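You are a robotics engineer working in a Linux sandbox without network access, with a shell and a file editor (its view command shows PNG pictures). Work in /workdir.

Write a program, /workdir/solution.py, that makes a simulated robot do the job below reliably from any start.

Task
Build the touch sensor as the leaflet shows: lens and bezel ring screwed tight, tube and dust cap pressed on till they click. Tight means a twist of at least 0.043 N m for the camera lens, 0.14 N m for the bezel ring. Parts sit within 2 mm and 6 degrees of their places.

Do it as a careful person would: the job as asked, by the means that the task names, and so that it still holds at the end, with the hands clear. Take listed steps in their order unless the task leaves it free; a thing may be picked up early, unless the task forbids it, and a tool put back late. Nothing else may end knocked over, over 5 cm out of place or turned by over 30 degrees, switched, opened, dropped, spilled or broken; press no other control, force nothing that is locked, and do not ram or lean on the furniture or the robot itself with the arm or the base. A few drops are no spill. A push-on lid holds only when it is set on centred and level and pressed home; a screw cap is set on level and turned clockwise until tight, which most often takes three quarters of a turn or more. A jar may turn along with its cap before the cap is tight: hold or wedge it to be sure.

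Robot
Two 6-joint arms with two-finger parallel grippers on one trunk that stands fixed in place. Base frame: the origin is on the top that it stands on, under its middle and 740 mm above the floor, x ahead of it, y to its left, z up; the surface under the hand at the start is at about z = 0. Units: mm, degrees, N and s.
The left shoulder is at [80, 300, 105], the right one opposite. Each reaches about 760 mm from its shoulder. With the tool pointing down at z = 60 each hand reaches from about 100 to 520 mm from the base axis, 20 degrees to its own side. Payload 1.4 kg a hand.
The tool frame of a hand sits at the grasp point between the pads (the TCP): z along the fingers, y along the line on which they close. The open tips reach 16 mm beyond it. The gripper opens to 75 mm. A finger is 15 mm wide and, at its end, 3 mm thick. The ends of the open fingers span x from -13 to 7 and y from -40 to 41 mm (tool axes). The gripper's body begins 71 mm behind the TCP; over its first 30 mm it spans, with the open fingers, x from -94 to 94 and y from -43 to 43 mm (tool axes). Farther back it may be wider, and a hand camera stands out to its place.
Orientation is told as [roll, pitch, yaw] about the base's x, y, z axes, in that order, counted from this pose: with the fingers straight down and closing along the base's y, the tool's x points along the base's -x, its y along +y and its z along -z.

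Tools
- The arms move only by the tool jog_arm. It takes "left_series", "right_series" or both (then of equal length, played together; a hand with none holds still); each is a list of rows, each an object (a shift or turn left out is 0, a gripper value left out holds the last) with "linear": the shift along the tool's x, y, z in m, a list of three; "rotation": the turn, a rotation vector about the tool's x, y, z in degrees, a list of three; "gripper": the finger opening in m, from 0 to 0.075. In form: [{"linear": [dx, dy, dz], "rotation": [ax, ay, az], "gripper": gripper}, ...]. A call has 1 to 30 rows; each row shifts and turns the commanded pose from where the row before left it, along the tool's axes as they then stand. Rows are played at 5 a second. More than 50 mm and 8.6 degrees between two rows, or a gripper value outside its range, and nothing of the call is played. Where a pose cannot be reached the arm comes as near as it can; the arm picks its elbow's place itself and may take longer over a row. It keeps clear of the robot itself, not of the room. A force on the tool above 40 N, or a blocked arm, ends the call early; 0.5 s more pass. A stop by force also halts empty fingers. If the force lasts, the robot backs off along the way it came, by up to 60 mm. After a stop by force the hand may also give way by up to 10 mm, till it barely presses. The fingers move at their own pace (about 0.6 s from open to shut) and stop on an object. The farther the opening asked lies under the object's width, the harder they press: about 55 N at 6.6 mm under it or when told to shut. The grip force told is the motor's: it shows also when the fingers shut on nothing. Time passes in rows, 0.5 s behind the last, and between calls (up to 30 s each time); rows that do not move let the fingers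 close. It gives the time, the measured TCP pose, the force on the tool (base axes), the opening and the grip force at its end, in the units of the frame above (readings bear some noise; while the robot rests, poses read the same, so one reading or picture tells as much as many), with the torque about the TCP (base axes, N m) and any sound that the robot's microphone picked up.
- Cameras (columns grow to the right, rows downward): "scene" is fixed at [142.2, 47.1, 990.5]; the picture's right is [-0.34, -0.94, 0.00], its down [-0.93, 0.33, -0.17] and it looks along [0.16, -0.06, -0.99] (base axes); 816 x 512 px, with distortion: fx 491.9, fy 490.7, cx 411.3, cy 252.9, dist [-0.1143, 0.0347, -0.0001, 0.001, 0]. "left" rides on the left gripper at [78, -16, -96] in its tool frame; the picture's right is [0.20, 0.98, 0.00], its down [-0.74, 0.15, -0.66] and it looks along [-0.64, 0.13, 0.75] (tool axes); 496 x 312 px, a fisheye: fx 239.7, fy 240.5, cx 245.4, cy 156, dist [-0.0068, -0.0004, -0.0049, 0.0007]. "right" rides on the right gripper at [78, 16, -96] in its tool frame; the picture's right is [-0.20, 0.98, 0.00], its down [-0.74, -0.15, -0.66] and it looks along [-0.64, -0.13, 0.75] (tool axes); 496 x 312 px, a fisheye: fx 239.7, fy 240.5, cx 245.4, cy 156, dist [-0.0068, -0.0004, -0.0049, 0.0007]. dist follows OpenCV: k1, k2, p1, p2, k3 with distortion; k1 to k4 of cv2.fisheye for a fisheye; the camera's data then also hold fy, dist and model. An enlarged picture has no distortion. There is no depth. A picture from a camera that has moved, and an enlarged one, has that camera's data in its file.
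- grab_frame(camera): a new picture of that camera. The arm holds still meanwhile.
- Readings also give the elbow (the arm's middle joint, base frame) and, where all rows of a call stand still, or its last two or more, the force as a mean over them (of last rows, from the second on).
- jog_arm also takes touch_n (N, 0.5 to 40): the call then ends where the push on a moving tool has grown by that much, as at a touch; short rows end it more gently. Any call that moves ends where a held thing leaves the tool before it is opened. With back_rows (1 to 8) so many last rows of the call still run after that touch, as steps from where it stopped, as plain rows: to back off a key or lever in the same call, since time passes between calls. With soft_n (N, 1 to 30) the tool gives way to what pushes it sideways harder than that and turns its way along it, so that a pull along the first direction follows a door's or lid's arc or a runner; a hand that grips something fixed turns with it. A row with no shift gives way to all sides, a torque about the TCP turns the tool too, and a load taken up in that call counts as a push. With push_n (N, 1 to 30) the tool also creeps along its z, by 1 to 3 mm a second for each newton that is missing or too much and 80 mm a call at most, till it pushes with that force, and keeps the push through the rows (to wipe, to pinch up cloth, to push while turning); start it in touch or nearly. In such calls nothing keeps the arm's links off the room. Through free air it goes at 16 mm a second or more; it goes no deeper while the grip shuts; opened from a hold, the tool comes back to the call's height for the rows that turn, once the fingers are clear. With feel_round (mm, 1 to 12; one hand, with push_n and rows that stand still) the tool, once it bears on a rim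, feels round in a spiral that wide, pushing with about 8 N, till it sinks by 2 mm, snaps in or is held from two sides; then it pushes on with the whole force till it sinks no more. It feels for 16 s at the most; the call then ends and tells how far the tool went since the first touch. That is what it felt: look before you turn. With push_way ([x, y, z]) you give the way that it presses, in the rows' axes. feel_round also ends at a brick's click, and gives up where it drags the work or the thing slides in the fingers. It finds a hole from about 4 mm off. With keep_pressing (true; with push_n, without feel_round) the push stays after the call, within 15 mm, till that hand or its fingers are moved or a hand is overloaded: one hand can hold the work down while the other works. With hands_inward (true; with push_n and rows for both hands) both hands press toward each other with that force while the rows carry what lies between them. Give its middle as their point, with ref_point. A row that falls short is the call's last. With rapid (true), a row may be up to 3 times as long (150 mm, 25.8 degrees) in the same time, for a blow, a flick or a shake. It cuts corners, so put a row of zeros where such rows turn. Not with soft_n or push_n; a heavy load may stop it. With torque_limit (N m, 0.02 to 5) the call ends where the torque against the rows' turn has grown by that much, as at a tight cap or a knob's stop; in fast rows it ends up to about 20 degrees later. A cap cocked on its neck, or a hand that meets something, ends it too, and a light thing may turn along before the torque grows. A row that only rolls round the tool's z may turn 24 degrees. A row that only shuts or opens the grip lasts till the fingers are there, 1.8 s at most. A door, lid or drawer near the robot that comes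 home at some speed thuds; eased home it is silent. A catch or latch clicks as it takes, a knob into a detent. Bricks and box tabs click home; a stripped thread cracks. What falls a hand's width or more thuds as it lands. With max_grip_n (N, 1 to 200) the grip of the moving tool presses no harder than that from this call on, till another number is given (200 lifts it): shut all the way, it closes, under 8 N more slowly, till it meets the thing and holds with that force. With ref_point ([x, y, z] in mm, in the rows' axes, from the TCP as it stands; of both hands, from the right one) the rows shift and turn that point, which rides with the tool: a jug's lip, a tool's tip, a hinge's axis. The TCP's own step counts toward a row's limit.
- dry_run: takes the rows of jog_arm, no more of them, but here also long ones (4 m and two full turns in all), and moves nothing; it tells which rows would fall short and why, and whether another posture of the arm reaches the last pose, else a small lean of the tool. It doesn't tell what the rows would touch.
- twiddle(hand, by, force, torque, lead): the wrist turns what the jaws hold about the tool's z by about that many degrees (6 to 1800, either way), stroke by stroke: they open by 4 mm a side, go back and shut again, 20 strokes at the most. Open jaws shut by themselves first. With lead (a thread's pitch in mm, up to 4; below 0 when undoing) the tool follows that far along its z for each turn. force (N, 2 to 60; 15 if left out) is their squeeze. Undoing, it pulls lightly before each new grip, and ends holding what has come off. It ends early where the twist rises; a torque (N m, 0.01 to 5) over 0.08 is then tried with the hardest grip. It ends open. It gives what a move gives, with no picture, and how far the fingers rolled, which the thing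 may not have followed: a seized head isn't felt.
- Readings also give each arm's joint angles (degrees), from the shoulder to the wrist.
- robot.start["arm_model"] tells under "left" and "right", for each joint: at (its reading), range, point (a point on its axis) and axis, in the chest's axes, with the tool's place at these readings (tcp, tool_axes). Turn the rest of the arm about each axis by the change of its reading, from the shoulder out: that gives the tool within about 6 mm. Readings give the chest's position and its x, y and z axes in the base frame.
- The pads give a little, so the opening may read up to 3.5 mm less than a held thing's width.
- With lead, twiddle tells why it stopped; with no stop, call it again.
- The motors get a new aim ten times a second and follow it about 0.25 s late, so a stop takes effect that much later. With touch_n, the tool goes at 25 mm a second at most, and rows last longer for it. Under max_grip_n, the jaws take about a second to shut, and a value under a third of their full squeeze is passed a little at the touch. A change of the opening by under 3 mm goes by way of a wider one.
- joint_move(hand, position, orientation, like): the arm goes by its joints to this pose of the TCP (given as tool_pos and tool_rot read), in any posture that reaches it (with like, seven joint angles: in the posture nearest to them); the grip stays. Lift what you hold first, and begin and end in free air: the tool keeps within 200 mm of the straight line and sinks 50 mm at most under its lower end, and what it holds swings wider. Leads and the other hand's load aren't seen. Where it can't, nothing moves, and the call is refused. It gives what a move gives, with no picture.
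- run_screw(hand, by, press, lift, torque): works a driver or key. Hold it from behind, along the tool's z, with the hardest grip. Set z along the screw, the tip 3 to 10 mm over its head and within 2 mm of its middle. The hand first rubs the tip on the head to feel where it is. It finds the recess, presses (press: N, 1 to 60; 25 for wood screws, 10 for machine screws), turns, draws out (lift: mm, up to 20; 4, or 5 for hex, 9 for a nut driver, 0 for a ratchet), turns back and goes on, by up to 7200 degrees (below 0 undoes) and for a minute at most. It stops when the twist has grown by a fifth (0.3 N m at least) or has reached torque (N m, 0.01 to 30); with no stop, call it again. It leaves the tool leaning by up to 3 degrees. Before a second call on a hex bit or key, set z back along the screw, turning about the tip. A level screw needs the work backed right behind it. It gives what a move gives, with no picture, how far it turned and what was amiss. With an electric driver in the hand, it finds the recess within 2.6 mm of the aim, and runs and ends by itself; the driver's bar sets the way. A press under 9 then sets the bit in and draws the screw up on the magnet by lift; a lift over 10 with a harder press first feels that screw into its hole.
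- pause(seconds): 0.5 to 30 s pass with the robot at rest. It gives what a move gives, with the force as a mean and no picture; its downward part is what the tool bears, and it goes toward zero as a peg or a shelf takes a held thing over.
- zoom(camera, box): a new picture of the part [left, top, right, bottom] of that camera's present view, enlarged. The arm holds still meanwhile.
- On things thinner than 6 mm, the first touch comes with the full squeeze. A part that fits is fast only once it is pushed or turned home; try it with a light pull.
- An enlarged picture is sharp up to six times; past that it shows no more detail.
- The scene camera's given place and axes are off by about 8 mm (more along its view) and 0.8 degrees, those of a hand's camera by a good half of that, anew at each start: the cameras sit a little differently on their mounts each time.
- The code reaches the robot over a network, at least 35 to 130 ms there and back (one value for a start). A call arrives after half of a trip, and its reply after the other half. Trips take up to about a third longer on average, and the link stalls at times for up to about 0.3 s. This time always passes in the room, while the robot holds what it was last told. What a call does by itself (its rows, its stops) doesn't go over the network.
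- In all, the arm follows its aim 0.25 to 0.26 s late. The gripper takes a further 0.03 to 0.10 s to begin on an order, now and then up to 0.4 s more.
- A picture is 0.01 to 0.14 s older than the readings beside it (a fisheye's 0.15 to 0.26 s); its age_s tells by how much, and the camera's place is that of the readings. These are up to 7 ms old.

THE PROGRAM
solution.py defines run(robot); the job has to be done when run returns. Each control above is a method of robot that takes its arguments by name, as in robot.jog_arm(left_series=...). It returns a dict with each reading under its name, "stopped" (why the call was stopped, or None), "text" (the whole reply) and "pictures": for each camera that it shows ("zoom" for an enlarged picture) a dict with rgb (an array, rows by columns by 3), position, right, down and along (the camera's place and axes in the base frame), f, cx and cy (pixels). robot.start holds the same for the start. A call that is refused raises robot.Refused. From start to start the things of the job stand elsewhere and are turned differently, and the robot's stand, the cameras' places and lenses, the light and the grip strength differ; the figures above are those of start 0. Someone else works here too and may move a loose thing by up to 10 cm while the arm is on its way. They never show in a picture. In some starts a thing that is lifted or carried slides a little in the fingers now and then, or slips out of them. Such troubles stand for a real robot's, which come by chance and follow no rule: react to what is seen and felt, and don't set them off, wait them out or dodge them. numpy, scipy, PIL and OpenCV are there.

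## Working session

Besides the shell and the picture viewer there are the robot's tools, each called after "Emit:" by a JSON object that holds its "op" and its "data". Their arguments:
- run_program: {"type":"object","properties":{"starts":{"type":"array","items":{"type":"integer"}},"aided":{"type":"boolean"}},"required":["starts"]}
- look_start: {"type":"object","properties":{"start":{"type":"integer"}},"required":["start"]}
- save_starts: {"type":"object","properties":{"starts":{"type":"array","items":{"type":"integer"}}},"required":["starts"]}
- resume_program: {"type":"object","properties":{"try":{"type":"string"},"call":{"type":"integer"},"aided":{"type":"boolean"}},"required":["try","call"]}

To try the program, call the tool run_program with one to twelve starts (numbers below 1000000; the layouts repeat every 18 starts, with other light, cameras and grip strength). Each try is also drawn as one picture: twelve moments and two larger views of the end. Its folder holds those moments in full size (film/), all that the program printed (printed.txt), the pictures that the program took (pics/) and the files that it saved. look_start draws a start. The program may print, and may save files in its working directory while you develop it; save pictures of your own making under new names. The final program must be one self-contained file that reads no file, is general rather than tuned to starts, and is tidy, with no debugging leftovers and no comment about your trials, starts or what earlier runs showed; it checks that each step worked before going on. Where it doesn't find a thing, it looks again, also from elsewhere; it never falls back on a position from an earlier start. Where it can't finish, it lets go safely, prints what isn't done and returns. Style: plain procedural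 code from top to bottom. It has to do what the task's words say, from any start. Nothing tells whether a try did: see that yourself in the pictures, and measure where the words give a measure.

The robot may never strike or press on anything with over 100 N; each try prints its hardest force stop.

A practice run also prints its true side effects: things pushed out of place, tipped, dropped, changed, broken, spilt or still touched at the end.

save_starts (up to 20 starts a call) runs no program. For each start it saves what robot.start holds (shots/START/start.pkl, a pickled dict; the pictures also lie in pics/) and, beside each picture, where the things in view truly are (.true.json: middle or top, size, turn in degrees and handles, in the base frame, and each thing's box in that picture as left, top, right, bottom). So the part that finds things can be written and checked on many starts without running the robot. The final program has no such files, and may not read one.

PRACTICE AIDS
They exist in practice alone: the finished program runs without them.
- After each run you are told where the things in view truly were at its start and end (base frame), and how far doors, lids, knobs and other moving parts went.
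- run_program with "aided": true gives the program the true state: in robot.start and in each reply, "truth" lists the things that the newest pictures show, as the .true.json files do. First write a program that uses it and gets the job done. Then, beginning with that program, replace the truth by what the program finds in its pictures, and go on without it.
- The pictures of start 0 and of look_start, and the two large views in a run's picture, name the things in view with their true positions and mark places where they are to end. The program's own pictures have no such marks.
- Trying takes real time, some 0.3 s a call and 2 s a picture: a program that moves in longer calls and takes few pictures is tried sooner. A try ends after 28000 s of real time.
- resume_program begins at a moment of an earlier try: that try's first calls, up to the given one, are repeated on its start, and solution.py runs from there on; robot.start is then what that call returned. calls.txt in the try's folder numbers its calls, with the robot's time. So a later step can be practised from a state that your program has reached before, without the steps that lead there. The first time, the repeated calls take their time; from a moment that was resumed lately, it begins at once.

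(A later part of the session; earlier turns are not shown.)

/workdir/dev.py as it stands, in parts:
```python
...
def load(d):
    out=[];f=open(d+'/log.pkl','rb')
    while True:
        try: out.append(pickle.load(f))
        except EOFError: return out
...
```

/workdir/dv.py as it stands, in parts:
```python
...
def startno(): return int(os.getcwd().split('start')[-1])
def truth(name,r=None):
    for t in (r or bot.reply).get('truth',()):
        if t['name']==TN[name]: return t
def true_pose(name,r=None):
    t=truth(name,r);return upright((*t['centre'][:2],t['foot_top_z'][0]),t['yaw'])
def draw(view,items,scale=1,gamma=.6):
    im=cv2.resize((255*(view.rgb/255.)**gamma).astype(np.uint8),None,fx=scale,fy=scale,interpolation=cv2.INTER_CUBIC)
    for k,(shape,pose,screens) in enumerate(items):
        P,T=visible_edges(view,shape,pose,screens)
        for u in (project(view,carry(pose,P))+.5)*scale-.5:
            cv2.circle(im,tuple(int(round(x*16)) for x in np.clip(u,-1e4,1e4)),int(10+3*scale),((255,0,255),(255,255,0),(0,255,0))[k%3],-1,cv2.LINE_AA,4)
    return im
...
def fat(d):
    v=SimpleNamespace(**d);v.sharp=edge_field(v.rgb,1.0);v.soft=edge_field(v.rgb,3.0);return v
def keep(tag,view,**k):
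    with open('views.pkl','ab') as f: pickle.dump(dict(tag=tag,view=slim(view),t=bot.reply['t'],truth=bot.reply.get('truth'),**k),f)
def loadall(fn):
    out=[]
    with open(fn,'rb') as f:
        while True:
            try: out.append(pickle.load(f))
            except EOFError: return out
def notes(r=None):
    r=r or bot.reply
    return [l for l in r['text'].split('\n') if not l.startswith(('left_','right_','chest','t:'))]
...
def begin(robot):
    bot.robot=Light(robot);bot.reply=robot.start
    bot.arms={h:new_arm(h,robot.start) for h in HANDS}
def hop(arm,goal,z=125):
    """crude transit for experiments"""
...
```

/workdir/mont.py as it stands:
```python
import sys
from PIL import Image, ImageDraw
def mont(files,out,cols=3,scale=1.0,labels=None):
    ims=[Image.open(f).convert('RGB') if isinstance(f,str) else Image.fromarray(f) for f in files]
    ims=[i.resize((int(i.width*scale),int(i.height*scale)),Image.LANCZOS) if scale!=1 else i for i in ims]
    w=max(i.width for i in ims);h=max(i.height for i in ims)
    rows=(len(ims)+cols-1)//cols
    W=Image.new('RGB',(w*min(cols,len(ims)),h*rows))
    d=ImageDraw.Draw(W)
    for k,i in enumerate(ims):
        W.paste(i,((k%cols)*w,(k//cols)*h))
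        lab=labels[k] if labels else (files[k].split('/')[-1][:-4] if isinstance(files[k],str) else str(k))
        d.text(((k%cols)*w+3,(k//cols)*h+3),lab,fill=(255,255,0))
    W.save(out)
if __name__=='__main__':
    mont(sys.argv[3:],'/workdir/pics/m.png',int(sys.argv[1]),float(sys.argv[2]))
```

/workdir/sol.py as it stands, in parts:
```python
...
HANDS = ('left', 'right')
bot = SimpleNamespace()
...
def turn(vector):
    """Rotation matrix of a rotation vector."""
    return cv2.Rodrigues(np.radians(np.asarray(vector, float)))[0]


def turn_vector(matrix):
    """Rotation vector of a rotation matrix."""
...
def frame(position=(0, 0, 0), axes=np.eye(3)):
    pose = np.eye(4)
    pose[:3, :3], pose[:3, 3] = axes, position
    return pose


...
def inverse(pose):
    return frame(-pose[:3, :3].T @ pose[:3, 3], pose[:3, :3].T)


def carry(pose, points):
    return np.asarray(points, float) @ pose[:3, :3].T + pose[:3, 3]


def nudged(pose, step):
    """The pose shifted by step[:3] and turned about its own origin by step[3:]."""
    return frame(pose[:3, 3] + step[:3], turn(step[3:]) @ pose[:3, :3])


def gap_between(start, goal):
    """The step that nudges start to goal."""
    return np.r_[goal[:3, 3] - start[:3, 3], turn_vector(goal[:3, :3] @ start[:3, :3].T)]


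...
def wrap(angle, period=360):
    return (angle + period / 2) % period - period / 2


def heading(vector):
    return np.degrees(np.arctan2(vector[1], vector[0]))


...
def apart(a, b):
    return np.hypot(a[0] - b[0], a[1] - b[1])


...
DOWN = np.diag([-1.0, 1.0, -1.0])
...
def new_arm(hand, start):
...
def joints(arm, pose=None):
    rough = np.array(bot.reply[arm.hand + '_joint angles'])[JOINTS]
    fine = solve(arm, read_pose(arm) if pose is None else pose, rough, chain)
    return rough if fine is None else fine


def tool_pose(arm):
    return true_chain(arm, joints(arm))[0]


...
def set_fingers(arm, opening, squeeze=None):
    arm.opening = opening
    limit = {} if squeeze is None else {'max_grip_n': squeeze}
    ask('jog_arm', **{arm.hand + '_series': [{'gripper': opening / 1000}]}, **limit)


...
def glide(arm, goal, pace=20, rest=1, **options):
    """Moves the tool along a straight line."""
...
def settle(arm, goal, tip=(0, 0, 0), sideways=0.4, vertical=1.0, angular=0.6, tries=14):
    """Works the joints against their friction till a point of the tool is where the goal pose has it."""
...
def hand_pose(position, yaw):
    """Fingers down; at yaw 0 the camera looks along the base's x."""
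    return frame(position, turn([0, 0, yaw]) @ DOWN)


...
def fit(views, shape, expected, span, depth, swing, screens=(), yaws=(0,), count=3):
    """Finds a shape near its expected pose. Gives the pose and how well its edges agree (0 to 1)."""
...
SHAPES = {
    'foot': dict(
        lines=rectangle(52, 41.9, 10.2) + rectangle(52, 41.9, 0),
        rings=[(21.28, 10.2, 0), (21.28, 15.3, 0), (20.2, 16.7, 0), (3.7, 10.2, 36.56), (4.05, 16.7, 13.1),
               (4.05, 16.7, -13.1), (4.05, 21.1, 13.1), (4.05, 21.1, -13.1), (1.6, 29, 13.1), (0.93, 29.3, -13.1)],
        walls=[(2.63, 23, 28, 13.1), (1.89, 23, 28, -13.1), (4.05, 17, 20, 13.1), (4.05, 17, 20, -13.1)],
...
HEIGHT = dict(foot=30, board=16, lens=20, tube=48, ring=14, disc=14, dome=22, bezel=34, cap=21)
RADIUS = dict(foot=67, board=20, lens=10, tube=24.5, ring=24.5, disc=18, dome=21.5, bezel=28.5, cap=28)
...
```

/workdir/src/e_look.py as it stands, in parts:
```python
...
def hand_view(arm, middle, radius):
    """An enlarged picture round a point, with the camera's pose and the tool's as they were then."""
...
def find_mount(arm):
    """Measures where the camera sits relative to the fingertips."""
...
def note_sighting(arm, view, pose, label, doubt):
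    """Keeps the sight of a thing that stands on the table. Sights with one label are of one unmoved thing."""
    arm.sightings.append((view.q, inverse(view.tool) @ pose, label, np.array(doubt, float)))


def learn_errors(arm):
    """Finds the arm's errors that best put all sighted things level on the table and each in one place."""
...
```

```bash
cd /workdir && cat >> dv.py <<'E'
def log(*a):
    with open('out.txt','a') as f: print(*a,file=f)
def show(arm,tag=''):
    r=bot.reply;h=arm.hand
    log(tag,r['t'],tool_pose(arm)[:3,3],'F',r[h+'_wrist_force'],'T',r[h+'_torque'],'w',r[h+'_grip_width'],r[h+'_gripper_force'],notes())
E
cat > ex.py <<'E'
from dv import *
GR=dict(board=(6,15),lens=(11,20),tube=(26,49),ring=(7,49),disc=(7,36),dome=(3,43),bezel=(11,57),cap=(7,56),foot=(11.5,43))
def look(arm,name,exp,span,depth,tag,swing=3):
    v=hand_view(arm,carry(exp,(0,0,HEIGHT[name]/2)),RADIUS[name]*1.1+HEIGHT[name]*.2+span)
    pose,ag=fit([v],SHAPES[name],exp,span,depth,swing,[v.fingers],yaws=(-3,3) if name in('foot','board') and span>10 else (0,))
    keep(tag,v,name=name,pose=pose,hand=arm.hand)
    log(tag,name,gap_between(exp,pose),round(ag,2))
    return v,pose
def setup():
    for h in HANDS:
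        arm=bot.arms[h]
        hop(arm,hand_pose((260,300*arm.side,120),0));find_mount(arm);park(arm)
    for h in HANDS:
        arm=bot.arms[h]
        c=true_pose('foot')[:3,3];az=heading(c-arm.base);S=[]
        for i,(tw,z) in enumerate(((0,100),(-80,85),(80,85),(0,75))):
            hop(arm,hand_pose((c[0],c[1],z),az+tw),z=100)
            v,pose=look(arm,'foot',true_pose('foot'),28,20,f'cal{i}')
            note_sighting(arm,v,pose,'foot',[1,1,1,.4,.4,.4])
        learn_errors(arm);park(arm)
def park(arm): hop(arm,hand_pose((240,400*arm.side,120),30*arm.side))
def pick(arm,name,twist=0):
    tip,w=GR[name];pose=true_pose(name)
    while True:
        c=pose[:3,3];yaw=heading(c-arm.base)+twist
        if name=='board': yaw+=wrap(heading(pose[:3,0])-yaw,180)
        set_fingers(arm,75)
        hop(arm,hand_pose((c[0],c[1],max(HEIGHT[name]+55,85)),yaw),z=100)
        if apart(true_pose(name)[:3,3],c)<5: break
        pose=true_pose(name);log('moved')
    v,pose=look(arm,name,pose,28,15,'far')
    set_fingers(arm,min(75,w+22))
    def goal(z):
        y=yaw+wrap(heading(pose[:3,0])-yaw,180) if name=='board' else yaw
        return hand_pose((*pose[:2,3],(pose[2,3] if name in('foot','board','cap') else 0)*0+z+16),y)
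    glide(arm,goal(HEIGHT[name]+8),rest=2)
    if apart(true_pose(name)[:3,3],c)>5: log('moved late');return pick(arm,name,twist)
    v,pose=look(arm,name,pose,8,6,'near')
    glide(arm,goal(tip),pace=10);settle(arm,goal(tip),(0,0,15),sideways=.8,tries=5)
    v,pose=look(arm,name,pose,5,4,'at')
    settle(arm,goal(tip),(0,0,15),sideways=.7,tries=5)
    set_fingers(arm,0,200);show(arm,'closed')
    v,pose=look(arm,name,pose,4,4,'shut');held=inverse(v.tool)@pose
    g=tool_pose(arm);glide(arm,nudged(g,np.array([0,0,25,0,0,0])),rest=2);show(arm,'lifted')
    v,pose=look(arm,name,tool_pose(arm)@held,4,4,'held',8);held=inverse(v.tool)@pose
    log('held',name,held[:3,3],turn_vector(held[:3,:3]@DOWN),truth(name))
    return held,g
E
cat > solution.py <<'E'
import sys; sys.path.insert(0,'/workdir')
from ex import *
def run(robot):
    begin(robot);s=startno();setup()
    jobs={6:dict(left=('board','lens','disc','tube'),right=('bezel','cap')),12:dict(left=('ring','lens','tube'),right=('dome','board','disc')),8:dict(left=('ring',),right=('dome','cap','foot'))}[s]
    for h in HANDS:
        arm=bot.arms[h];other=bot.arms[HANDS[h=='left']];sg=arm.side
        for name in jobs[h]:
            held,g=pick(arm,name)
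            if name=='foot':
                glide(arm,nudged(g,np.array([60,20,15,0,0,40])));glide(arm,nudged(g,np.array([60,20,-2,0,0,40])));show(arm,'foot');set_fingers(arm,70);park(arm);continue
            hop(arm,hand_pose((270,90*sg,135),-90*sg))
            hop(other,hand_pose((270,-150*sg,150),90*sg))
            glide(other,frame((270,-10*sg,165),turn([0,0,90*sg])@turn([0,-49,0])@DOWN),rest=3)
            for k,pitch in enumerate((0,-20,-45)):
                glide(arm,frame((270,90*sg,135),turn([0,0,-90*sg])@turn([0,pitch,0])@DOWN),rest=3)
                c=tool_pose(arm)@held
                v=hand_view(other,carry(c,(0,0,HEIGHT[name]/2)),RADIUS[name]+16);keep(f'side{k}',v,name=name,pose=c,hand=other.hand)
            glide(arm,hand_pose((270,90*sg,135),-90*sg))
            glide(other,hand_pose((270,-150*sg,150),90*sg));park(other)
            hop(arm,nudged(g,np.array([0,0,20,0,0,0])));glide(arm,nudged(g,np.array([0,0,-1,0,0,0])),pace=8);set_fingers(arm,min(75,GR[name][1]+20))
            glide(arm,nudged(g,np.array([0,0,50,0,0,0])))
        park(arm)
E
```

```text
(no output)
```

Emit:
{"op": "run_program", "data": {"starts": [6,8,12], "aided": true}}

```text
start 6: the program ran to its end; ended at 452 s after 265 calls; force stops 0; side effects: none; picture: runs/009_start6/film.png
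truly, at the start (base frame, mm): sensor foot middle [228.0, 28.0, 15.0], turned 104.0 degrees; camera board middle [268.0, 204.0, 8.0], turned 98.0 degrees; light ring middle [159.0, 183.0, 7.0], turned 59.0 degrees; acrylic disc middle [327.0, 133.0, 7.0], turned -17.0 degrees; gel dome middle [433.0, -25.0, 11.0], turned -92.0 degrees; camera lens middle [377.0, 291.0, 10.0], turned -94.0 degrees; sensor tube middle [340.0, 48.0, 24.0], turned -104.0 degrees; bezel ring middle [299.0, -164.0, 17.0], turned -103.0 degrees; dust cap middle [287.0, -261.0, 11.0], turned -16.0 degrees; lens holder middle [255.0, 305.0, 6.0], turned -90.0 degrees; second sensor tote middle [560.0, -360.0, 38.0], turned -90.0 degrees; leaflet middle [601.0, 39.0, 133.0], turned -95.0 degrees; first sensor tote middle [560.0, 560.0, 38.0], turned -90.0 degrees
truly, at the end (base frame, mm): sensor foot middle [228.0, 28.0, 15.0], turned 104.0 degrees; camera board middle [316.0, 213.0, 8.0], turned 83.0 degrees; light ring middle [159.0, 183.0, 7.0], turned 59.0 degrees; acrylic disc middle [327.0, 146.0, 7.0], turned -20.0 degrees; gel dome middle [433.0, -25.0, 11.0], turned -92.0 degrees; camera lens middle [379.0, 291.0, 10.0], turned -94.0 degrees; sensor tube middle [340.0, 38.0, 24.0], turned -100.0 degrees; bezel ring middle [298.0, -160.0, 17.0], turned -103.0 degrees; dust cap middle [285.0, -253.0, 11.0], turned -17.0 degrees; lens holder middle [255.0, 305.0, 6.0], turned -90.0 degrees; second sensor tote middle [560.0, -360.0, 38.0], turned -90.0 degrees; leaflet middle [601.0, 39.0, 133.0], turned -95.0 degrees
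HOP FAILED ['right hand out of reach, approached as far as the arm can: row 25 (row 25: the arm would meet the other arm; short by 7.0 mm and 3.0 degrees)', "right joints allow a turn about the tool's z of: [180.0, 0.0]"]
HOP FAILED ['right hand out of reach, approached as far as the arm can: row 25 (row 25: the arm would meet the other arm; short by 4.0 mm and 2.0 degrees)', "right joints allow a turn about the tool's z of: [180.0, 0.0]"]
HOP FAILED ['right hand out of reach, approached as far as the arm can: row 26 (row 26: the arm would meet the other arm; short by 4.0 mm and 2.0 degrees)', "right joints allow a turn about the tool's z of: [180.0, 0.0]"]
HOP FAILED ["left joints allow a turn about the tool's z of: [120.0, -120.0]", 'stopped in row 21 (left hand): the held thing left the tool; the commanded pose is now the measured one']
HOP FAILED ['right hand out of reach, approached as far as the arm can: row 26 (row 26: the arm would meet the other arm; short by 4.0 mm and 1.0 degrees)', "right joints allow a turn about the tool's z of: [180.0, 0.0]"]
HOP FAILED ['left hand out of reach, approached as far as the arm can: row 25 (row 25: the arm would meet the other arm; short by 7.0 mm and 3.0 degrees)', "left joints allow a turn about the tool's z of: [0.0, -170.0]"]
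HOP FAILED ['left hand out of reach, approached as far as the arm can: row 1 (row 1: the arm would meet the other arm; short by 1.0 mm and 4.0 degrees)', "left joints allow a turn about the tool's z of: [0.0, -170.0]"]
HOP FAILED ['left hand out of reach, approached as far as the arm can: row 1 (row 1: the arm would meet the other arm; short by 1.0 mm and 4.0 degrees)', "left joints allow a turn about the tool's z of: [0.0, -170.0]"]
HOP FAILED ['left hand out of reach, approached as far as the arm can: row 1 (row 1: the arm would meet the other arm; short by 1.0 mm and 4.0 degrees)', "left joints allow a turn about the tool's z of: [0.0, -170.0]"]

start 8: the program ran to its end; ended at 325 s after 183 calls; force stops 0; side effects: none; picture: runs/009_start8/film.png
truly, at the start (base frame, mm): sensor foot middle [159.0, 16.0, 15.0], turned -4.0 degrees; camera board middle [213.0, -154.0, 8.0], turned -108.0 degrees; light ring middle [354.0, 266.0, 7.0], turned 75.0 degrees; acrylic disc middle [269.0, -91.0, 7.0], turned 32.0 degrees; gel dome middle [287.0, -346.0, 11.0], turned -78.0 degrees; camera lens middle [294.0, 34.0, 10.0], turned -107.0 degrees; sensor tube middle [145.0, 239.0, 24.0], turned -74.0 degrees; bezel ring middle [373.0, 11.0, 17.0], turned 100.0 degrees; dust cap middle [332.0, -254.0, 11.0], turned -173.0 degrees; lens holder middle [255.0, 205.0, 6.0], turned -90.0 degrees; first sensor tote middle [560.0, 460.0, 38.0], turned -90.0 degrees; second sensor tote middle [560.0, -460.0, 38.0], turned -90.0 degrees; leaflet middle [593.0, -12.0, 133.0], turned -99.0 degrees
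truly, at the end (base frame, mm): sensor foot middle [162.0, 88.0, 15.0], turned 36.0 degrees; camera board middle [213.0, -154.0, 8.0], turned -108.0 degrees; light ring middle [353.0, 266.0, 7.0], turned 74.0 degrees; acrylic disc middle [269.0, -91.0, 7.0], turned 32.0 degrees; gel dome middle [287.0, -345.0, 11.0], turned -87.0 degrees; camera lens middle [294.0, 34.0, 10.0], turned -107.0 degrees; sensor tube middle [145.0, 239.0, 24.0], turned -74.0 degrees; bezel ring middle [373.0, 11.0, 17.0], turned 100.0 degrees; dust cap middle [333.0, -255.0, 11.0], turned -173.0 degrees; lens holder middle [255.0, 205.0, 6.0], turned -90.0 degrees; second sensor tote middle [560.0, -460.0, 38.0], turned -90.0 degrees; first sensor tote middle [562.0, 464.0, 38.0], turned -90.0 degrees
HOP FAILED ['right hand out of reach, approached as far as the arm can: row 25 (row 25: the arm would meet the other arm; short by 7.0 mm and 3.0 degrees)', "right joints allow a turn about the tool's z of: [170.0, 0.0]"]
HOP FAILED ['left hand out of reach, approached as far as the arm can: row 25 (row 25: the arm would meet the other arm; short by 7.0 mm and 3.0 degrees)', "left joints allow a turn about the tool's z of: [0.0, -180.0]"]
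HOP FAILED ["right joints allow a turn about the tool's z of: [120.0, -120.0]", 'stopped in row 30 (right hand): the held thing left the tool; the commanded pose is now the measured one']
HOP FAILED ['left hand out of reach, approached as far as the arm can: row 25 (row 25: the arm would meet the other arm; short by 6.0 mm and 2.0 degrees)', "left joints allow a turn about the tool's z of: [0.0, -180.0]"]

start 12: the program ran to its end; ended at 455 s after 266 calls; force stops 0; side effects: none; picture: runs/009_start12/film.png
truly, at the start (base frame, mm): sensor foot middle [124.0, 81.0, 15.0], turned 42.0 degrees; camera board middle [419.0, -112.0, 8.0], turned 166.0 degrees; light ring middle [380.0, 112.0, 7.0], turned -52.0 degrees; acrylic disc middle [342.0, -208.0, 7.0], turned 57.0 degrees; gel dome middle [252.0, -220.0, 11.0], turned -44.0 degrees; camera lens middle [309.0, 179.0, 10.0], turned 31.0 degrees; sensor tube middle [252.0, 70.0, 24.0], turned -166.0 degrees; bezel ring middle [150.0, -57.0, 17.0], turned 121.0 degrees; dust cap middle [267.0, -30.0, 11.0], turned 166.0 degrees; lens holder middle [255.0, 205.0, 6.0], turned -90.0 degrees; first sensor tote middle [560.0, 460.0, 38.0], turned -90.0 degrees; second sensor tote middle [560.0, -460.0, 38.0], turned -90.0 degrees; leaflet middle [589.0, -73.0, 133.0], turned -83.0 degrees
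truly, at the end (base frame, mm): sensor foot middle [124.0, 81.0, 15.0], turned 42.0 degrees; camera board middle [422.0, -107.0, 8.0], turned 167.0 degrees; light ring middle [379.0, 111.0, 7.0], turned -52.0 degrees; acrylic disc middle [342.0, -206.0, 7.0], turned 56.0 degrees; gel dome middle [248.0, -211.0, 11.0], turned -44.0 degrees; camera lens middle [309.0, 178.0, 10.0], turned 31.0 degrees; sensor tube middle [252.0, 67.0, 24.0], turned -167.0 degrees; bezel ring middle [150.0, -57.0, 17.0], turned 121.0 degrees; dust cap middle [267.0, -30.0, 11.0], turned 166.0 degrees; lens holder middle [255.0, 205.0, 6.0], turned -90.0 degrees; second sensor tote middle [560.0, -460.0, 38.0], turned -90.0 degrees; first sensor tote middle [560.0, 460.0, 38.0], turned -90.0 degrees
HOP FAILED ['right hand out of reach, approached as far as the arm can: row 25 (row 25: the arm would meet the other arm; short by 8.0 mm and 3.0 degrees)', "right joints allow a turn about the tool's z of: [170.0, 0.0]"]
HOP FAILED ['right hand out of reach, approached as far as the arm can: row 25 (row 25: the arm would meet the other arm; short by 7.0 mm and 3.0 degrees)', "right joints allow a turn about the tool's z of: [170.0, 0.0]"]
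HOP FAILED ['right hand out of reach, approached as far as the arm can: row 26 (row 26: the arm would meet the other arm; short by 3.0 mm and 1.0 degrees)', "right joints allow a turn about the tool's z of: [180.0, 0.0]"]
HOP FAILED ['left hand out of reach, approached as far as the arm can: row 25 (row 25: the arm would meet the other arm; short by 6.0 mm and 3.0 degrees)', "left joints allow a turn about the tool's z of: [0.0, -170.0]"]
HOP FAILED ['left hand out of reach, approached as far as the arm can: row 25 (row 25: the arm would meet the other arm; short by 5.0 mm and 2.0 degrees)', "left joints allow a turn about the tool's z of: [0.0, -170.0]", 'the left forearm leant on something, up to 4 N']
HOP FAILED ['left hand out of reach, approached as far as the arm can: row 25 (row 25: the arm would meet the other arm; short by 8.0 mm and 3.0 degrees)', "left joints allow a turn about the tool's z of: [0.0, -170.0]", 'the left forearm leant on something, up to 4 N', 'stops so far: 1']
```

```bash
cd /workdir && cut -c1-230 runs/009_start8/out.txt; grep -h -E "^(held [a-z]+ \[.*name|closed|moved)" runs/009_start6/out.txt runs/009_start12/out.txt | cut -c1-150; cat > v3.py <<'E'
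from dv import *
import glob
V=[]
for d in sorted(glob.glob('runs/009_*')): V+=[dict(x,run=d) for x in loadall(d+'/views.pkl')]
X=[x for x in V if x['tag'] in('side0','side2')]
mont([(255*(x['view']['rgb']/255.)**.6).astype(np.uint8) for x in X],'pics/m.png',8,.48,labels=[x['run'][9:]+x['name']+x['tag'] for x in X])
E
python3 v3.py
```

```text
cal0 foot [ 4.37  5.59  4.45 -1.85  0.67 -2.06] 0.47
cal1 foot [ 4.63  2.78  4.03  0.71  0.36 -1.74] 0.62
cal2 foot [ 2.6   4.94  3.49 -0.16  1.36 -1.18] 0.68
cal3 foot [ 4.88  4.1   4.75 -0.02  1.08 -1.53] 0.56
cal0 foot [-3.31 -5.11  2.76 -1.35  1.4  -1.53] 0.58
cal1 foot [ 2.68 -3.82  2.71 -0.59  2.33 -1.95] 0.58
cal2 foot [-3.57 -6.19 -0.95  1.24  1.05 -1.35] 0.57
cal3 foot [-0.45 -4.49  2.4  -1.09  1.66 -1.88] 0.6
far ring [ 0.7   0.7  -4.93  0.45  0.75  0.  ] 0.52
near ring [ 0.16 -0.42  0.57 -0.1   0.36  0.01] 0.43
at ring [-0.33  1.29  0.13  0.02  0.12  0.  ] 0.41
closed 118.8 [354.79 266.65  22.87] F [-0.6, 0.6, 5.3] T [-0.09, -0.06, -0.01] w 47.0 51.6 ["left joints allow a turn about the tool's z of: [120.0, -120.0]"]
shut ring [ 0.64 -0.21 -0.74  0.07 -0.54 -0.01] 0.36
lifted 120.4 [353.89 266.52  47.28] F [0.3, 0.5, -1.3] T [0.01, -0.03, 0.02] w 47.0 52.2 ["left joints allow a turn about the tool's z of: [120.0, -120.0]"]
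held ring [-0.12  0.38  0.06  0.26  0.02 -0.  ] 0.36
held ring [ 0.17  0.06 28.05] [ -1.24   0.39 -81.71] {'name': 'light ring', 'centre': [352.0, 267.0, 31.0], 'size': [49.0, 49.0, 14.0], 'yaw': 74.0, 'tilt': 0, 'foot_top_z': [24.0, 38.0]}
far dome [-3.31 -5.73 -4.41 -0.53 -0.26  0.  ] 0.62
near dome [-0.25 -1.7  -0.63  0.13  0.89 -0.02] 0.57
at dome [-0.59  0.16  1.1   0.29  0.14 -0.01] 0.52
closed 179.6 [ 284.01 -353.47   18.84] F [-1.2, -0.1, -1.2] T [0.01, -0.02, 0.04] w 41.6 52.4 ["right joints allow a turn about the tool's z of: [120.0, -120.0]"]
shut dome [-0.23 -0.31  0.19  0.15  0.2  -0.01] 0.53
lifted 181.3 [ 282.25 -352.16   44.15] F [0.1, 0.1, -1.9] T [0.02, -0.01, 0.03] w 41.6 51.9 ["right joints allow a turn about the tool's z of: [120.0, -120.0]"]
held dome [ 0.49 -0.2  -0.31 -0.22 -0.17  0.01] 0.54
held dome [ 0.79 -0.46 22.63] [ 0.74  0.4  66.63] {'name': 'gel dome', 'centre': [286.0, -346.0, 36.0], 'size': [43.0, 43.0, 22.0], 'yaw': -79.0, 'tilt': 0, 'foot_top_z': [25.0, 47.0]}
far cap [-2.51 -8.83 -3.95 -0.31 -0.11 -0.  ] 0.67
near cap [-0.08 -1.77  0.45  0.08  0.08 -0.  ] 0.6
at cap [-0.59  0.44  0.79 -0.03 -0.09 -0.02] 0.63
closed 241.8 [ 328.61 -263.29   23.21] F [0.0, -0.7, 0.3] T [-0.03, 0.01, -0.01] w 54.9 51.6 ["right joints allow a turn about the tool's z of: [120.0, -120.0]"]
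shut cap [-0.7   0.84  0.08  0.09  0.16 -0.03] 0.63
lifted 243.5 [ 327.59 -264.44   48.58] F [0.2, -1.0, -1.1] T [-0.03, 0.0, -0.01] w 54.9 52.1 ["right joints allow a turn about the tool's z of: [120.0, -120.0]"]
held cap [ 0.02  0.12 -0.06  0.07 -0.    0.  ] 0.63
held cap [ 0.24 -0.25 25.9 ] [   0.01    0.58 -177.32] {'name': 'dust cap', 'centre': [330.0, -256.0, 36.0], 'size': [56.0, 56.0, 21.0], 'yaw': -173.0, 'tilt': 0, 'foot_top_z': [25.0, 46.0]}
far foot [ 6.76 -7.63  1.   -0.26  0.16 -0.36] 0.55
near foot [ 2.74 -0.34  0.34  0.15  0.21 -0.07] 0.62
at foot [-0.5  -0.75 -1.05 -0.11 -0.08  0.  ] 0.64
closed 306.3 [113.64  67.56  28.7 ] F [-0.5, 2.1, 4.6] T [0.0, 0.12, -0.05] w 41.6 52.1 ["right joints allow a turn about the tool's z of: [120.0, -90.0]"]
shut foot [-0.67  0.01  0.33  0.   -0.03  0.04] 0.66
lifted 308.1 [112.77  67.65  42.19] F [-0.5, -0.8, -7.7] T [0.01, 0.05, 0.01] w 41.6 52.6 ["right joints allow a turn about the tool's z of: [120.0, -120.0]"]
held foot [-0.57 -0.08  0.   -0.07  0.12  0.  ] 0.65
held foot [ 1.13 -0.26 28.11] [ 0.24  0.45 87.65] {'name': 'sensor foot', 'centre': [105.0, 76.0, 27.0], 'size': [104.0, 84.0, 30.0], 'yaw': -4.0, 'tilt': 0, 'foot_top_z': [12.0, 42.0]}
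foot 311.9 [170.87  82.17  29.75] F [-1.4, 2.1, 2.5] T [0.13, -0.26, -0.05] w 41.6 52.2 ["right joints allow a turn about the tool's z of: [170.0, -70.0]"]
moved late
closed 120.3 [313.43 221.22  22.08] F [1.5, -0.4, 0.4] T [-0.02, -0.02, -0.01] w 15.3 55.4 ["left joints allow a turn about the tool's z of: [40.0, -2
held board [ 0.89 -0.45 23.92] [ -1.52  -2.93 179.1 ] {'name': 'camera board', 'centre': [315.0, 214.0, 34.0], 'size': [36.0, 20.0, 16.0], 'yaw': 83.0
closed 175.0 [369.76 297.28  27.39] F [0.2, -0.3, 1.4] T [0.02, -0.02, 0.04] w 17.9 55.1 ["left joints allow a turn about the tool's z of: [120.0, -12
held lens [ 0.92  0.35 31.92] [-0.06  1.86 92.48] {'name': 'camera lens', 'centre': [376.0, 291.0, 33.0], 'size': [20.0, 20.0, 20.0], 'yaw': -94.0, 't
closed 236.9 [324.04 140.97  22.12] F [-2.1, 1.4, 0.3] T [0.01, 0.0, 0.01] w 34.5 55.1 ["left joints allow a turn about the tool's z of: [120.0, -120.
held disc [ 0.74  0.05 25.37] [ -0.48  -0.4  -14.88] {'name': 'acrylic disc', 'centre': [327.0, 134.0, 30.0], 'size': [36.0, 36.0, 14.0], 'yaw': -16.0
closed 296.7 [335.42  54.57  41.97] F [2.5, -1.8, 0.7] T [0.0, 0.03, -0.03] w 48.0 55.0 ["left joints allow a turn about the tool's z of: [120.0, -120
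held tube [-0.05 -0.16 42.39] [ 0.24  0.48 61.88] {'name': 'sensor tube', 'centre': [339.0, 48.0, 44.0], 'size': [49.0, 49.0, 48.0], 'yaw': -104.0, 't
closed 362.3 [ 280.64 -164.69   26.06] F [-1.3, 0.0, 0.0] T [0.01, -0.02, 0.0] w 56.3 54.7 ["right joints allow a turn about the tool's z of: [120.0, 
held bezel [ 0.32 -0.79 30.42] [  1.94  -2.01 134.89] {'name': 'bezel ring', 'centre': [296.0, -159.0, 41.0], 'size': [57.0, 57.0, 34.0], 'yaw': -103.
closed 415.3 [ 271.07 -258.07   21.94] F [-0.3, -1.7, -0.2] T [-0.02, -0.03, 0.01] w 54.9 55.5 ["right joints allow a turn about the tool's z of: [130
held cap [ 3.51 -1.17 27.09] [ 3.62 -0.23 25.74] {'name': 'dust cap', 'centre': [285.0, -254.0, 31.0], 'size': [56.0, 56.0, 21.0], 'yaw': -16.0, 'tilt
closed 114.7 [383.44 119.77  22.77] F [1.1, -0.5, -0.1] T [-0.02, -0.01, -0.03] w 47.9 51.0 ["left joints allow a turn about the tool's z of: [120.0, 
held ring [-0.77  0.63 24.27] [-0.16  0.19 21.41] {'name': 'light ring', 'centre': [380.0, 112.0, 30.0], 'size': [49.0, 49.0, 14.0], 'yaw': -52.0, 'ti
closed 166.0 [313.54 185.53  27.74] F [0.9, -0.1, 0.6] T [0.01, 0.02, -0.05] w 18.1 50.7 ["left joints allow a turn about the tool's z of: [120.0, -12
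held lens [ 0.82  0.38 29.25] [ -0.77   1.65 -56.86] {'name': 'camera lens', 'centre': [309.0, 180.0, 35.0], 'size': [20.0, 20.0, 20.0], 'yaw': 31.0, 
closed 222.0 [256.15  78.89  41.79] F [1.8, -0.1, 2.7] T [-0.07, 0.06, 0.0] w 48.4 50.5 ["left joints allow a turn about the tool's z of: [120.0, -120
held tube [-1.4   0.26 41.  ] [  1.09   0.59 115.66] {'name': 'sensor tube', 'centre': [253.0, 68.0, 47.0], 'size': [49.0, 49.0, 48.0], 'yaw': -167.0,
closed 285.2 [ 240.67 -220.43   17.18] F [-1.6, -0.4, -0.9] T [0.01, 0.0, 0.01] w 41.6 50.6 ["right joints allow a turn about the tool's z of: [120.0,
held dome [ 0.02 -0.71 24.66] [ 2.17 -0.73 66.85] {'name': 'gel dome', 'centre': [247.0, -216.0, 33.0], 'size': [43.0, 43.0, 22.0], 'yaw': -44.0, 'til
closed 345.6 [ 403.66 -109.28   20.46] F [-2.8, -0.9, 0.6] T [0.04, 0.04, 0.0] w 14.9 50.4 ["right joints allow a turn about the tool's z of: [70.0, -
held board [-7.68 -0.29 27.55] [ -2.46  -2.7  178.41] {'name': 'camera board', 'centre': [416.0, -106.0, 30.0], 'size': [36.0, 20.0, 16.0], 'yaw': 166
closed 408.8 [ 330.12 -209.59   22.24] F [0.2, 1.2, 1.9] T [0.02, 0.05, -0.05] w 33.9 50.8 ["right joints allow a turn about the tool's z of: [120.0, 
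held disc [-1.46 -0.39 29.6 ] [  1.18  -0.63 -38.84] {'name': 'acrylic disc', 'centre': [342.0, -206.0, 32.0], 'size': [36.0, 36.0, 14.0], 'yaw': 56.0
```

View /workdir/pics/m.png

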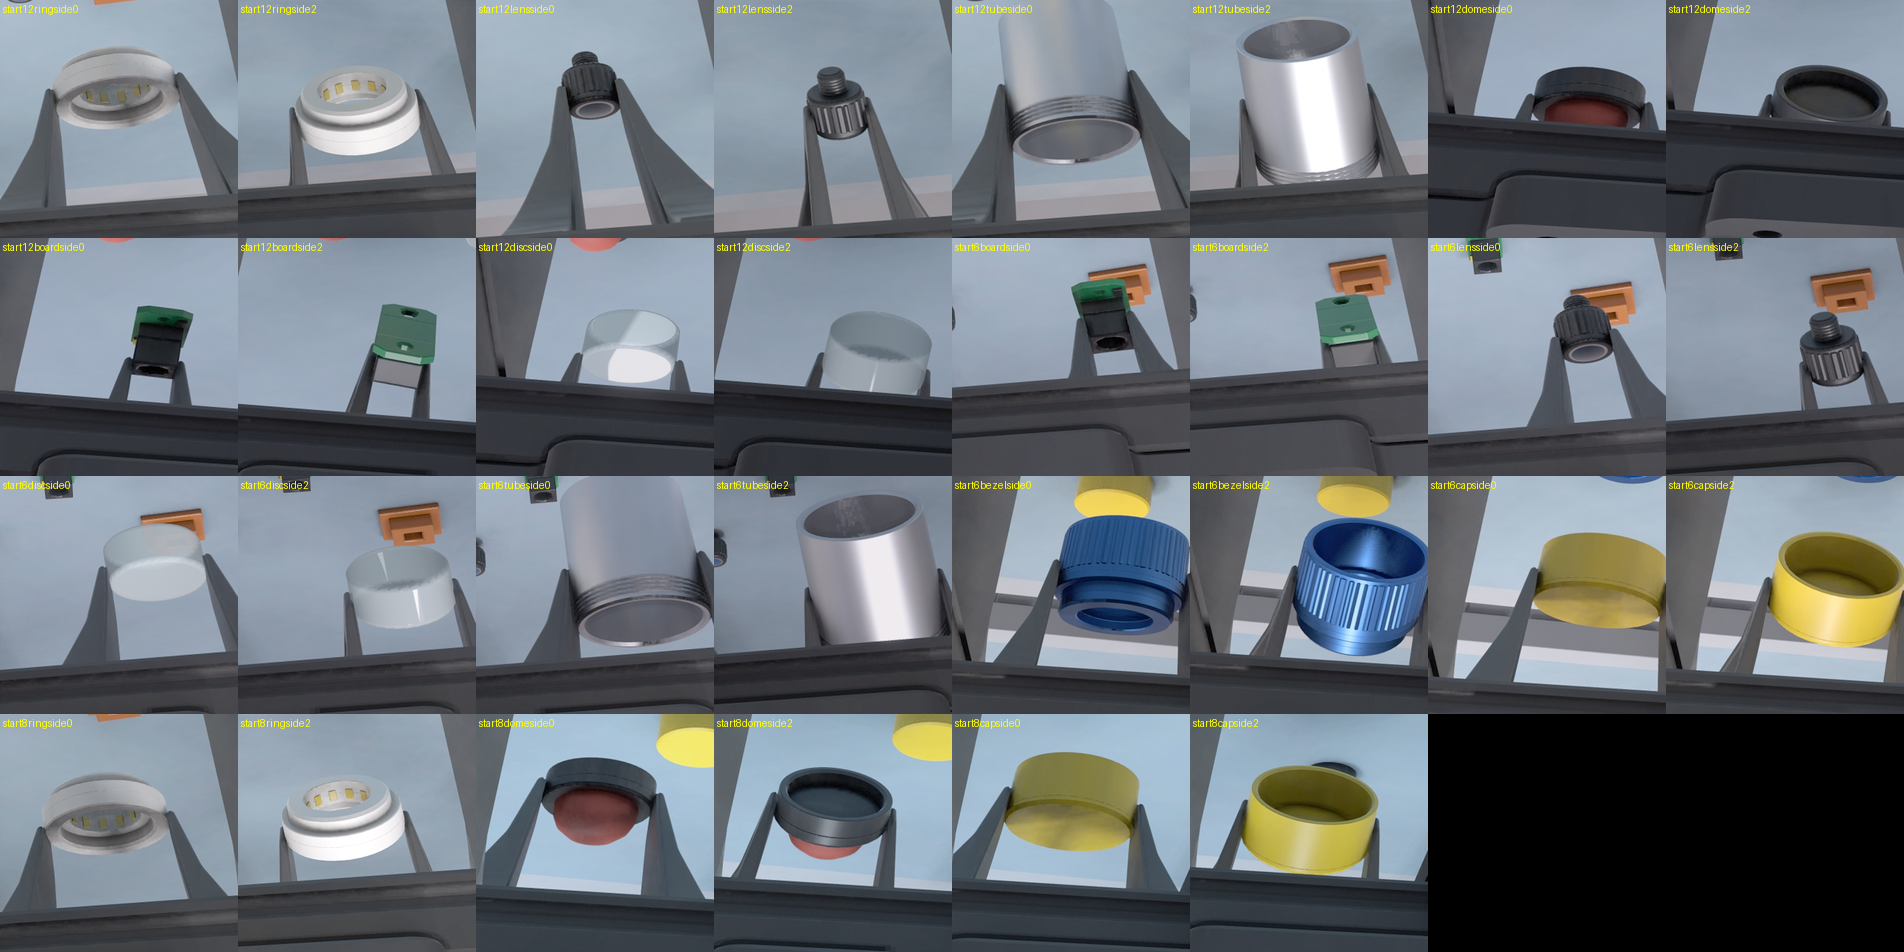

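```bash
cd /workdir
cat > v3.py <<'E'
from dv import *
import glob
V=[]
for d in sorted(glob.glob('runs/009_*')): V+=[dict(x,run=d) for x in loadall(d+'/views.pkl')]
pk=[('12','ring',(260,235),150),('12','lens',(205,215),100),('12','board',(350,215),100),('8','dome',(255,190),140),('6','bezel',(345,200),160),('8','cap',(250,215),160),('12','tube',(215,150),170),('6','disc',(335,230),130)]
ims=[]
for s,n,c,r in pk:
    x=[x for x in V if x['tag']=='side2' and x['name']==n and x['run'].endswith('t'+s)][0]
    im=(255*(x['view']['rgb']/255.)**.55).astype(np.uint8)
    ims.append(cv2.resize(cv2.getRectSubPix(im,(2*r,2*r),c),(450,450),interpolation=cv2.INTER_CUBIC))
mont(ims,'pics/m.png',4)
E
python3 v3.py; grep -E "board" runs/009_start12/out.txt | cut -c1-100
```

```text
far board [-7.46 -0.11 -8.01  0.12 -0.9  -2.47] 0.54
near board [-2.42  1.07  0.31 -0.16 -0.03  0.09] 0.51
at board [-1.24  0.14  0.67  0.55  0.6  -0.03] 0.48
shut board [ 1.68  0.26  0.02 -0.06  0.06  0.13] 0.43
held board [-0.06 -0.1  -0.9  -0.33  0.4   1.19] 0.47
held board [-7.68 -0.29 27.55] [ -2.46  -2.7  178.41] {'name': 'camera board', 'centre': [416.0, -10
```

View /workdir/pics/m.png

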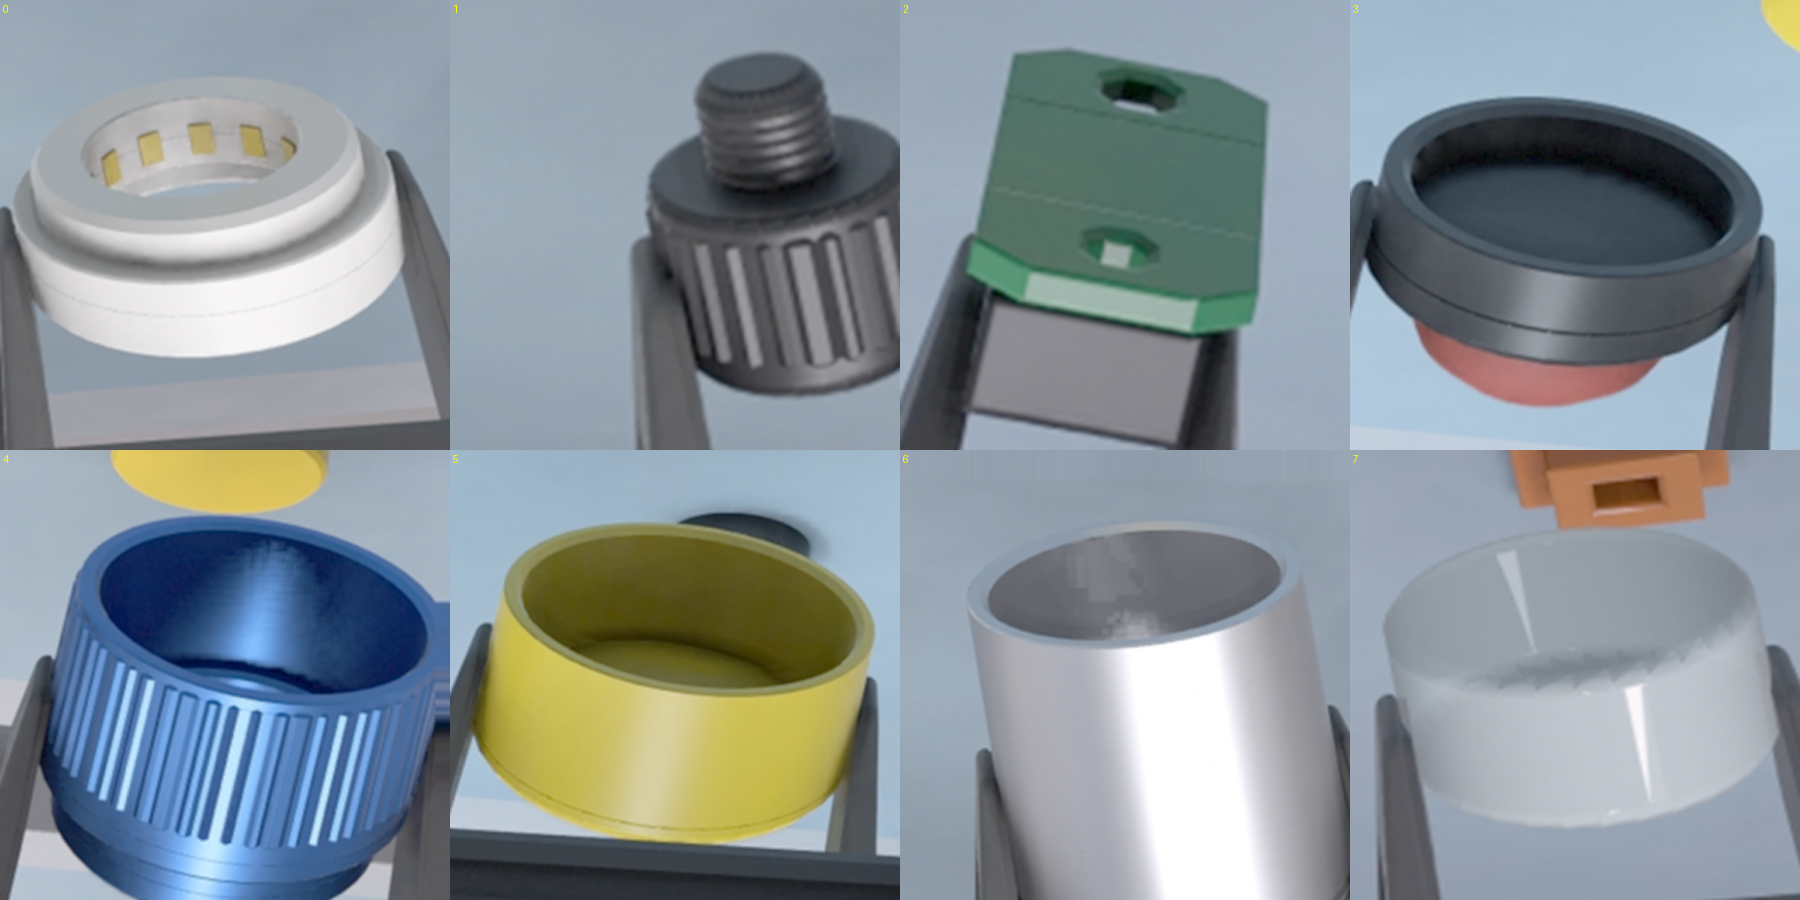

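```bash
cd /workdir && python3 - <<'E'
from dv import *
L=load('runs/009_start12');bot.reply=L[0][2];arm=new_arm('right',L[0][2])
for n,k,r,aims in L[1:]:
    if 't' in r and 326<r['t']<347 and 'right_tool_pos' in r:
        bot.reply=r;print(n,r['t'],r['right_tool_pos'],r['right_tool_rot'],aims['right']-joints(arm),r['right_grip_width'],notes()[1:])
V=loadall('runs/009_start12/views.pkl')
ims=[]
for x in V:
    if x['name']=='board' and x['tag'] in('near','at','shut','held'):
        v=fat(x['view']);ims.append(draw(v,[(SHAPES['board'],x['pose'],[v.fingers])]));print(x['tag'],x['pose'][:3,3],v.tool[:3,3],turn_vector(v.tool[:3,:3]@DOWN))
mont(ims,'pics/m.png',4,.8)
E
```

```text
jog_arm 326.3 [246.1, -212.7, 69.2] [3.6, -2.3, 22.2] [  0.84   5.94   7.24 -11.82   2.97   1.26] 62.3 []
jog_arm 327.2 [246.0, -213.2, 69.3] [3.4, -2.3, 22.3] [ 0.79 -0.2  -2.45  1.85  2.77  1.31] 74.6 []
jog_arm 331.1 [426.1, -108.2, 96.0] [3.0, -1.1, -14.8] [ -0.14 -44.45  60.53 -16.47   1.06 -36.74] 74.6 []
jog_arm 333.1 [426.0, -108.1, 95.5] [3.0, -1.1, -14.8] [ 0.6   0.22 -1.41  0.9   2.95  1.17] 36.8 []
jog_arm 334.9 [420.3, -105.6, 43.6] [2.5, -0.4, -17.3] [  0.18   0.69 -14.09  12.33   2.89  -1.76] 36.8 []
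jog_arm 336.6 [418.9, -104.0, 29.4] [2.7, -0.6, -17.2] [ 0.4  -0.24 -3.94  4.36  2.9   0.73] 36.8 []
jog_arm 337.4 [418.9, -103.8, 30.1] [2.8, -0.5, -17.2] [ 0.7   1.15 -0.16  0.26  3.05  0.93] 36.8 []
jog_arm 338.2 [418.8, -103.8, 29.9] [2.8, -0.5, -17.2] [ 0.42 -0.25 -0.84  0.82  2.39  0.65] 36.8 []
jog_arm 339.0 [418.8, -104.0, 29.9] [2.8, -0.5, -17.2] [ 0.43  0.71 -1.06  1.01  2.46  0.65] 36.8 []
jog_arm 339.8 [418.8, -103.9, 29.9] [2.8, -0.5, -17.2] [ 0.42  0.49 -1.1   1.07  2.55  0.64] 36.8 []
jog_arm 340.5 [418.8, -104.0, 29.9] [2.8, -0.5, -17.2] [ 0.43  0.63 -1.2   1.16  2.65  0.65] 36.8 []
jog_arm 341.6 [418.7, -103.7, 30.4] [2.8, -0.5, -17.2] [ 0.38  0.58 -1.22  1.16  2.75  0.61] 36.8 []
jog_arm 342.4 [413.4, -106.1, 25.6] [2.0, 0.4, -17.2] [ 0.46 -1.21 -1.11  0.8   2.32  0.68] 36.8 []
jog_arm 343.1 [414.1, -105.8, 26.0] [2.2, 0.2, -17.2] [ 0.58 -0.27 -0.89  1.19  2.45  0.8 ] 36.8 []
jog_arm 343.9 [414.0, -104.6, 28.4] [2.4, -0.1, -17.1] [ 0.49 -1.09 -1.57  0.09  2.49  0.87] 36.8 []
jog_arm 344.6 [414.8, -105.8, 27.8] [2.3, -0.1, -17.4] [ 0.77 -1.37 -1.51  0.66  2.51  0.85] 36.8 []
jog_arm 345.6 [414.9, -106.2, 27.7] [2.3, -0.1, -17.5] [ 0.09  0.81 -1.6   0.53  2.65  0.94] 14.9 []
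near [ 409.12 -111.04   -7.69] [ 409.29 -108.32   35.72] [  2.16   1.16 -16.5 ]
at [ 407.88 -110.9    -7.02] [ 407.33 -107.18   21.93] [  2.4    1.   -16.39]
shut [ 409.56 -110.64   -7.  ] [ 403.3  -109.22   20.22] [  2.01   1.47 -16.64]
held [ 406.54 -106.98   15.18] [ 400.12 -106.33   43.05] [  3.49   2.31 -16.65]
```

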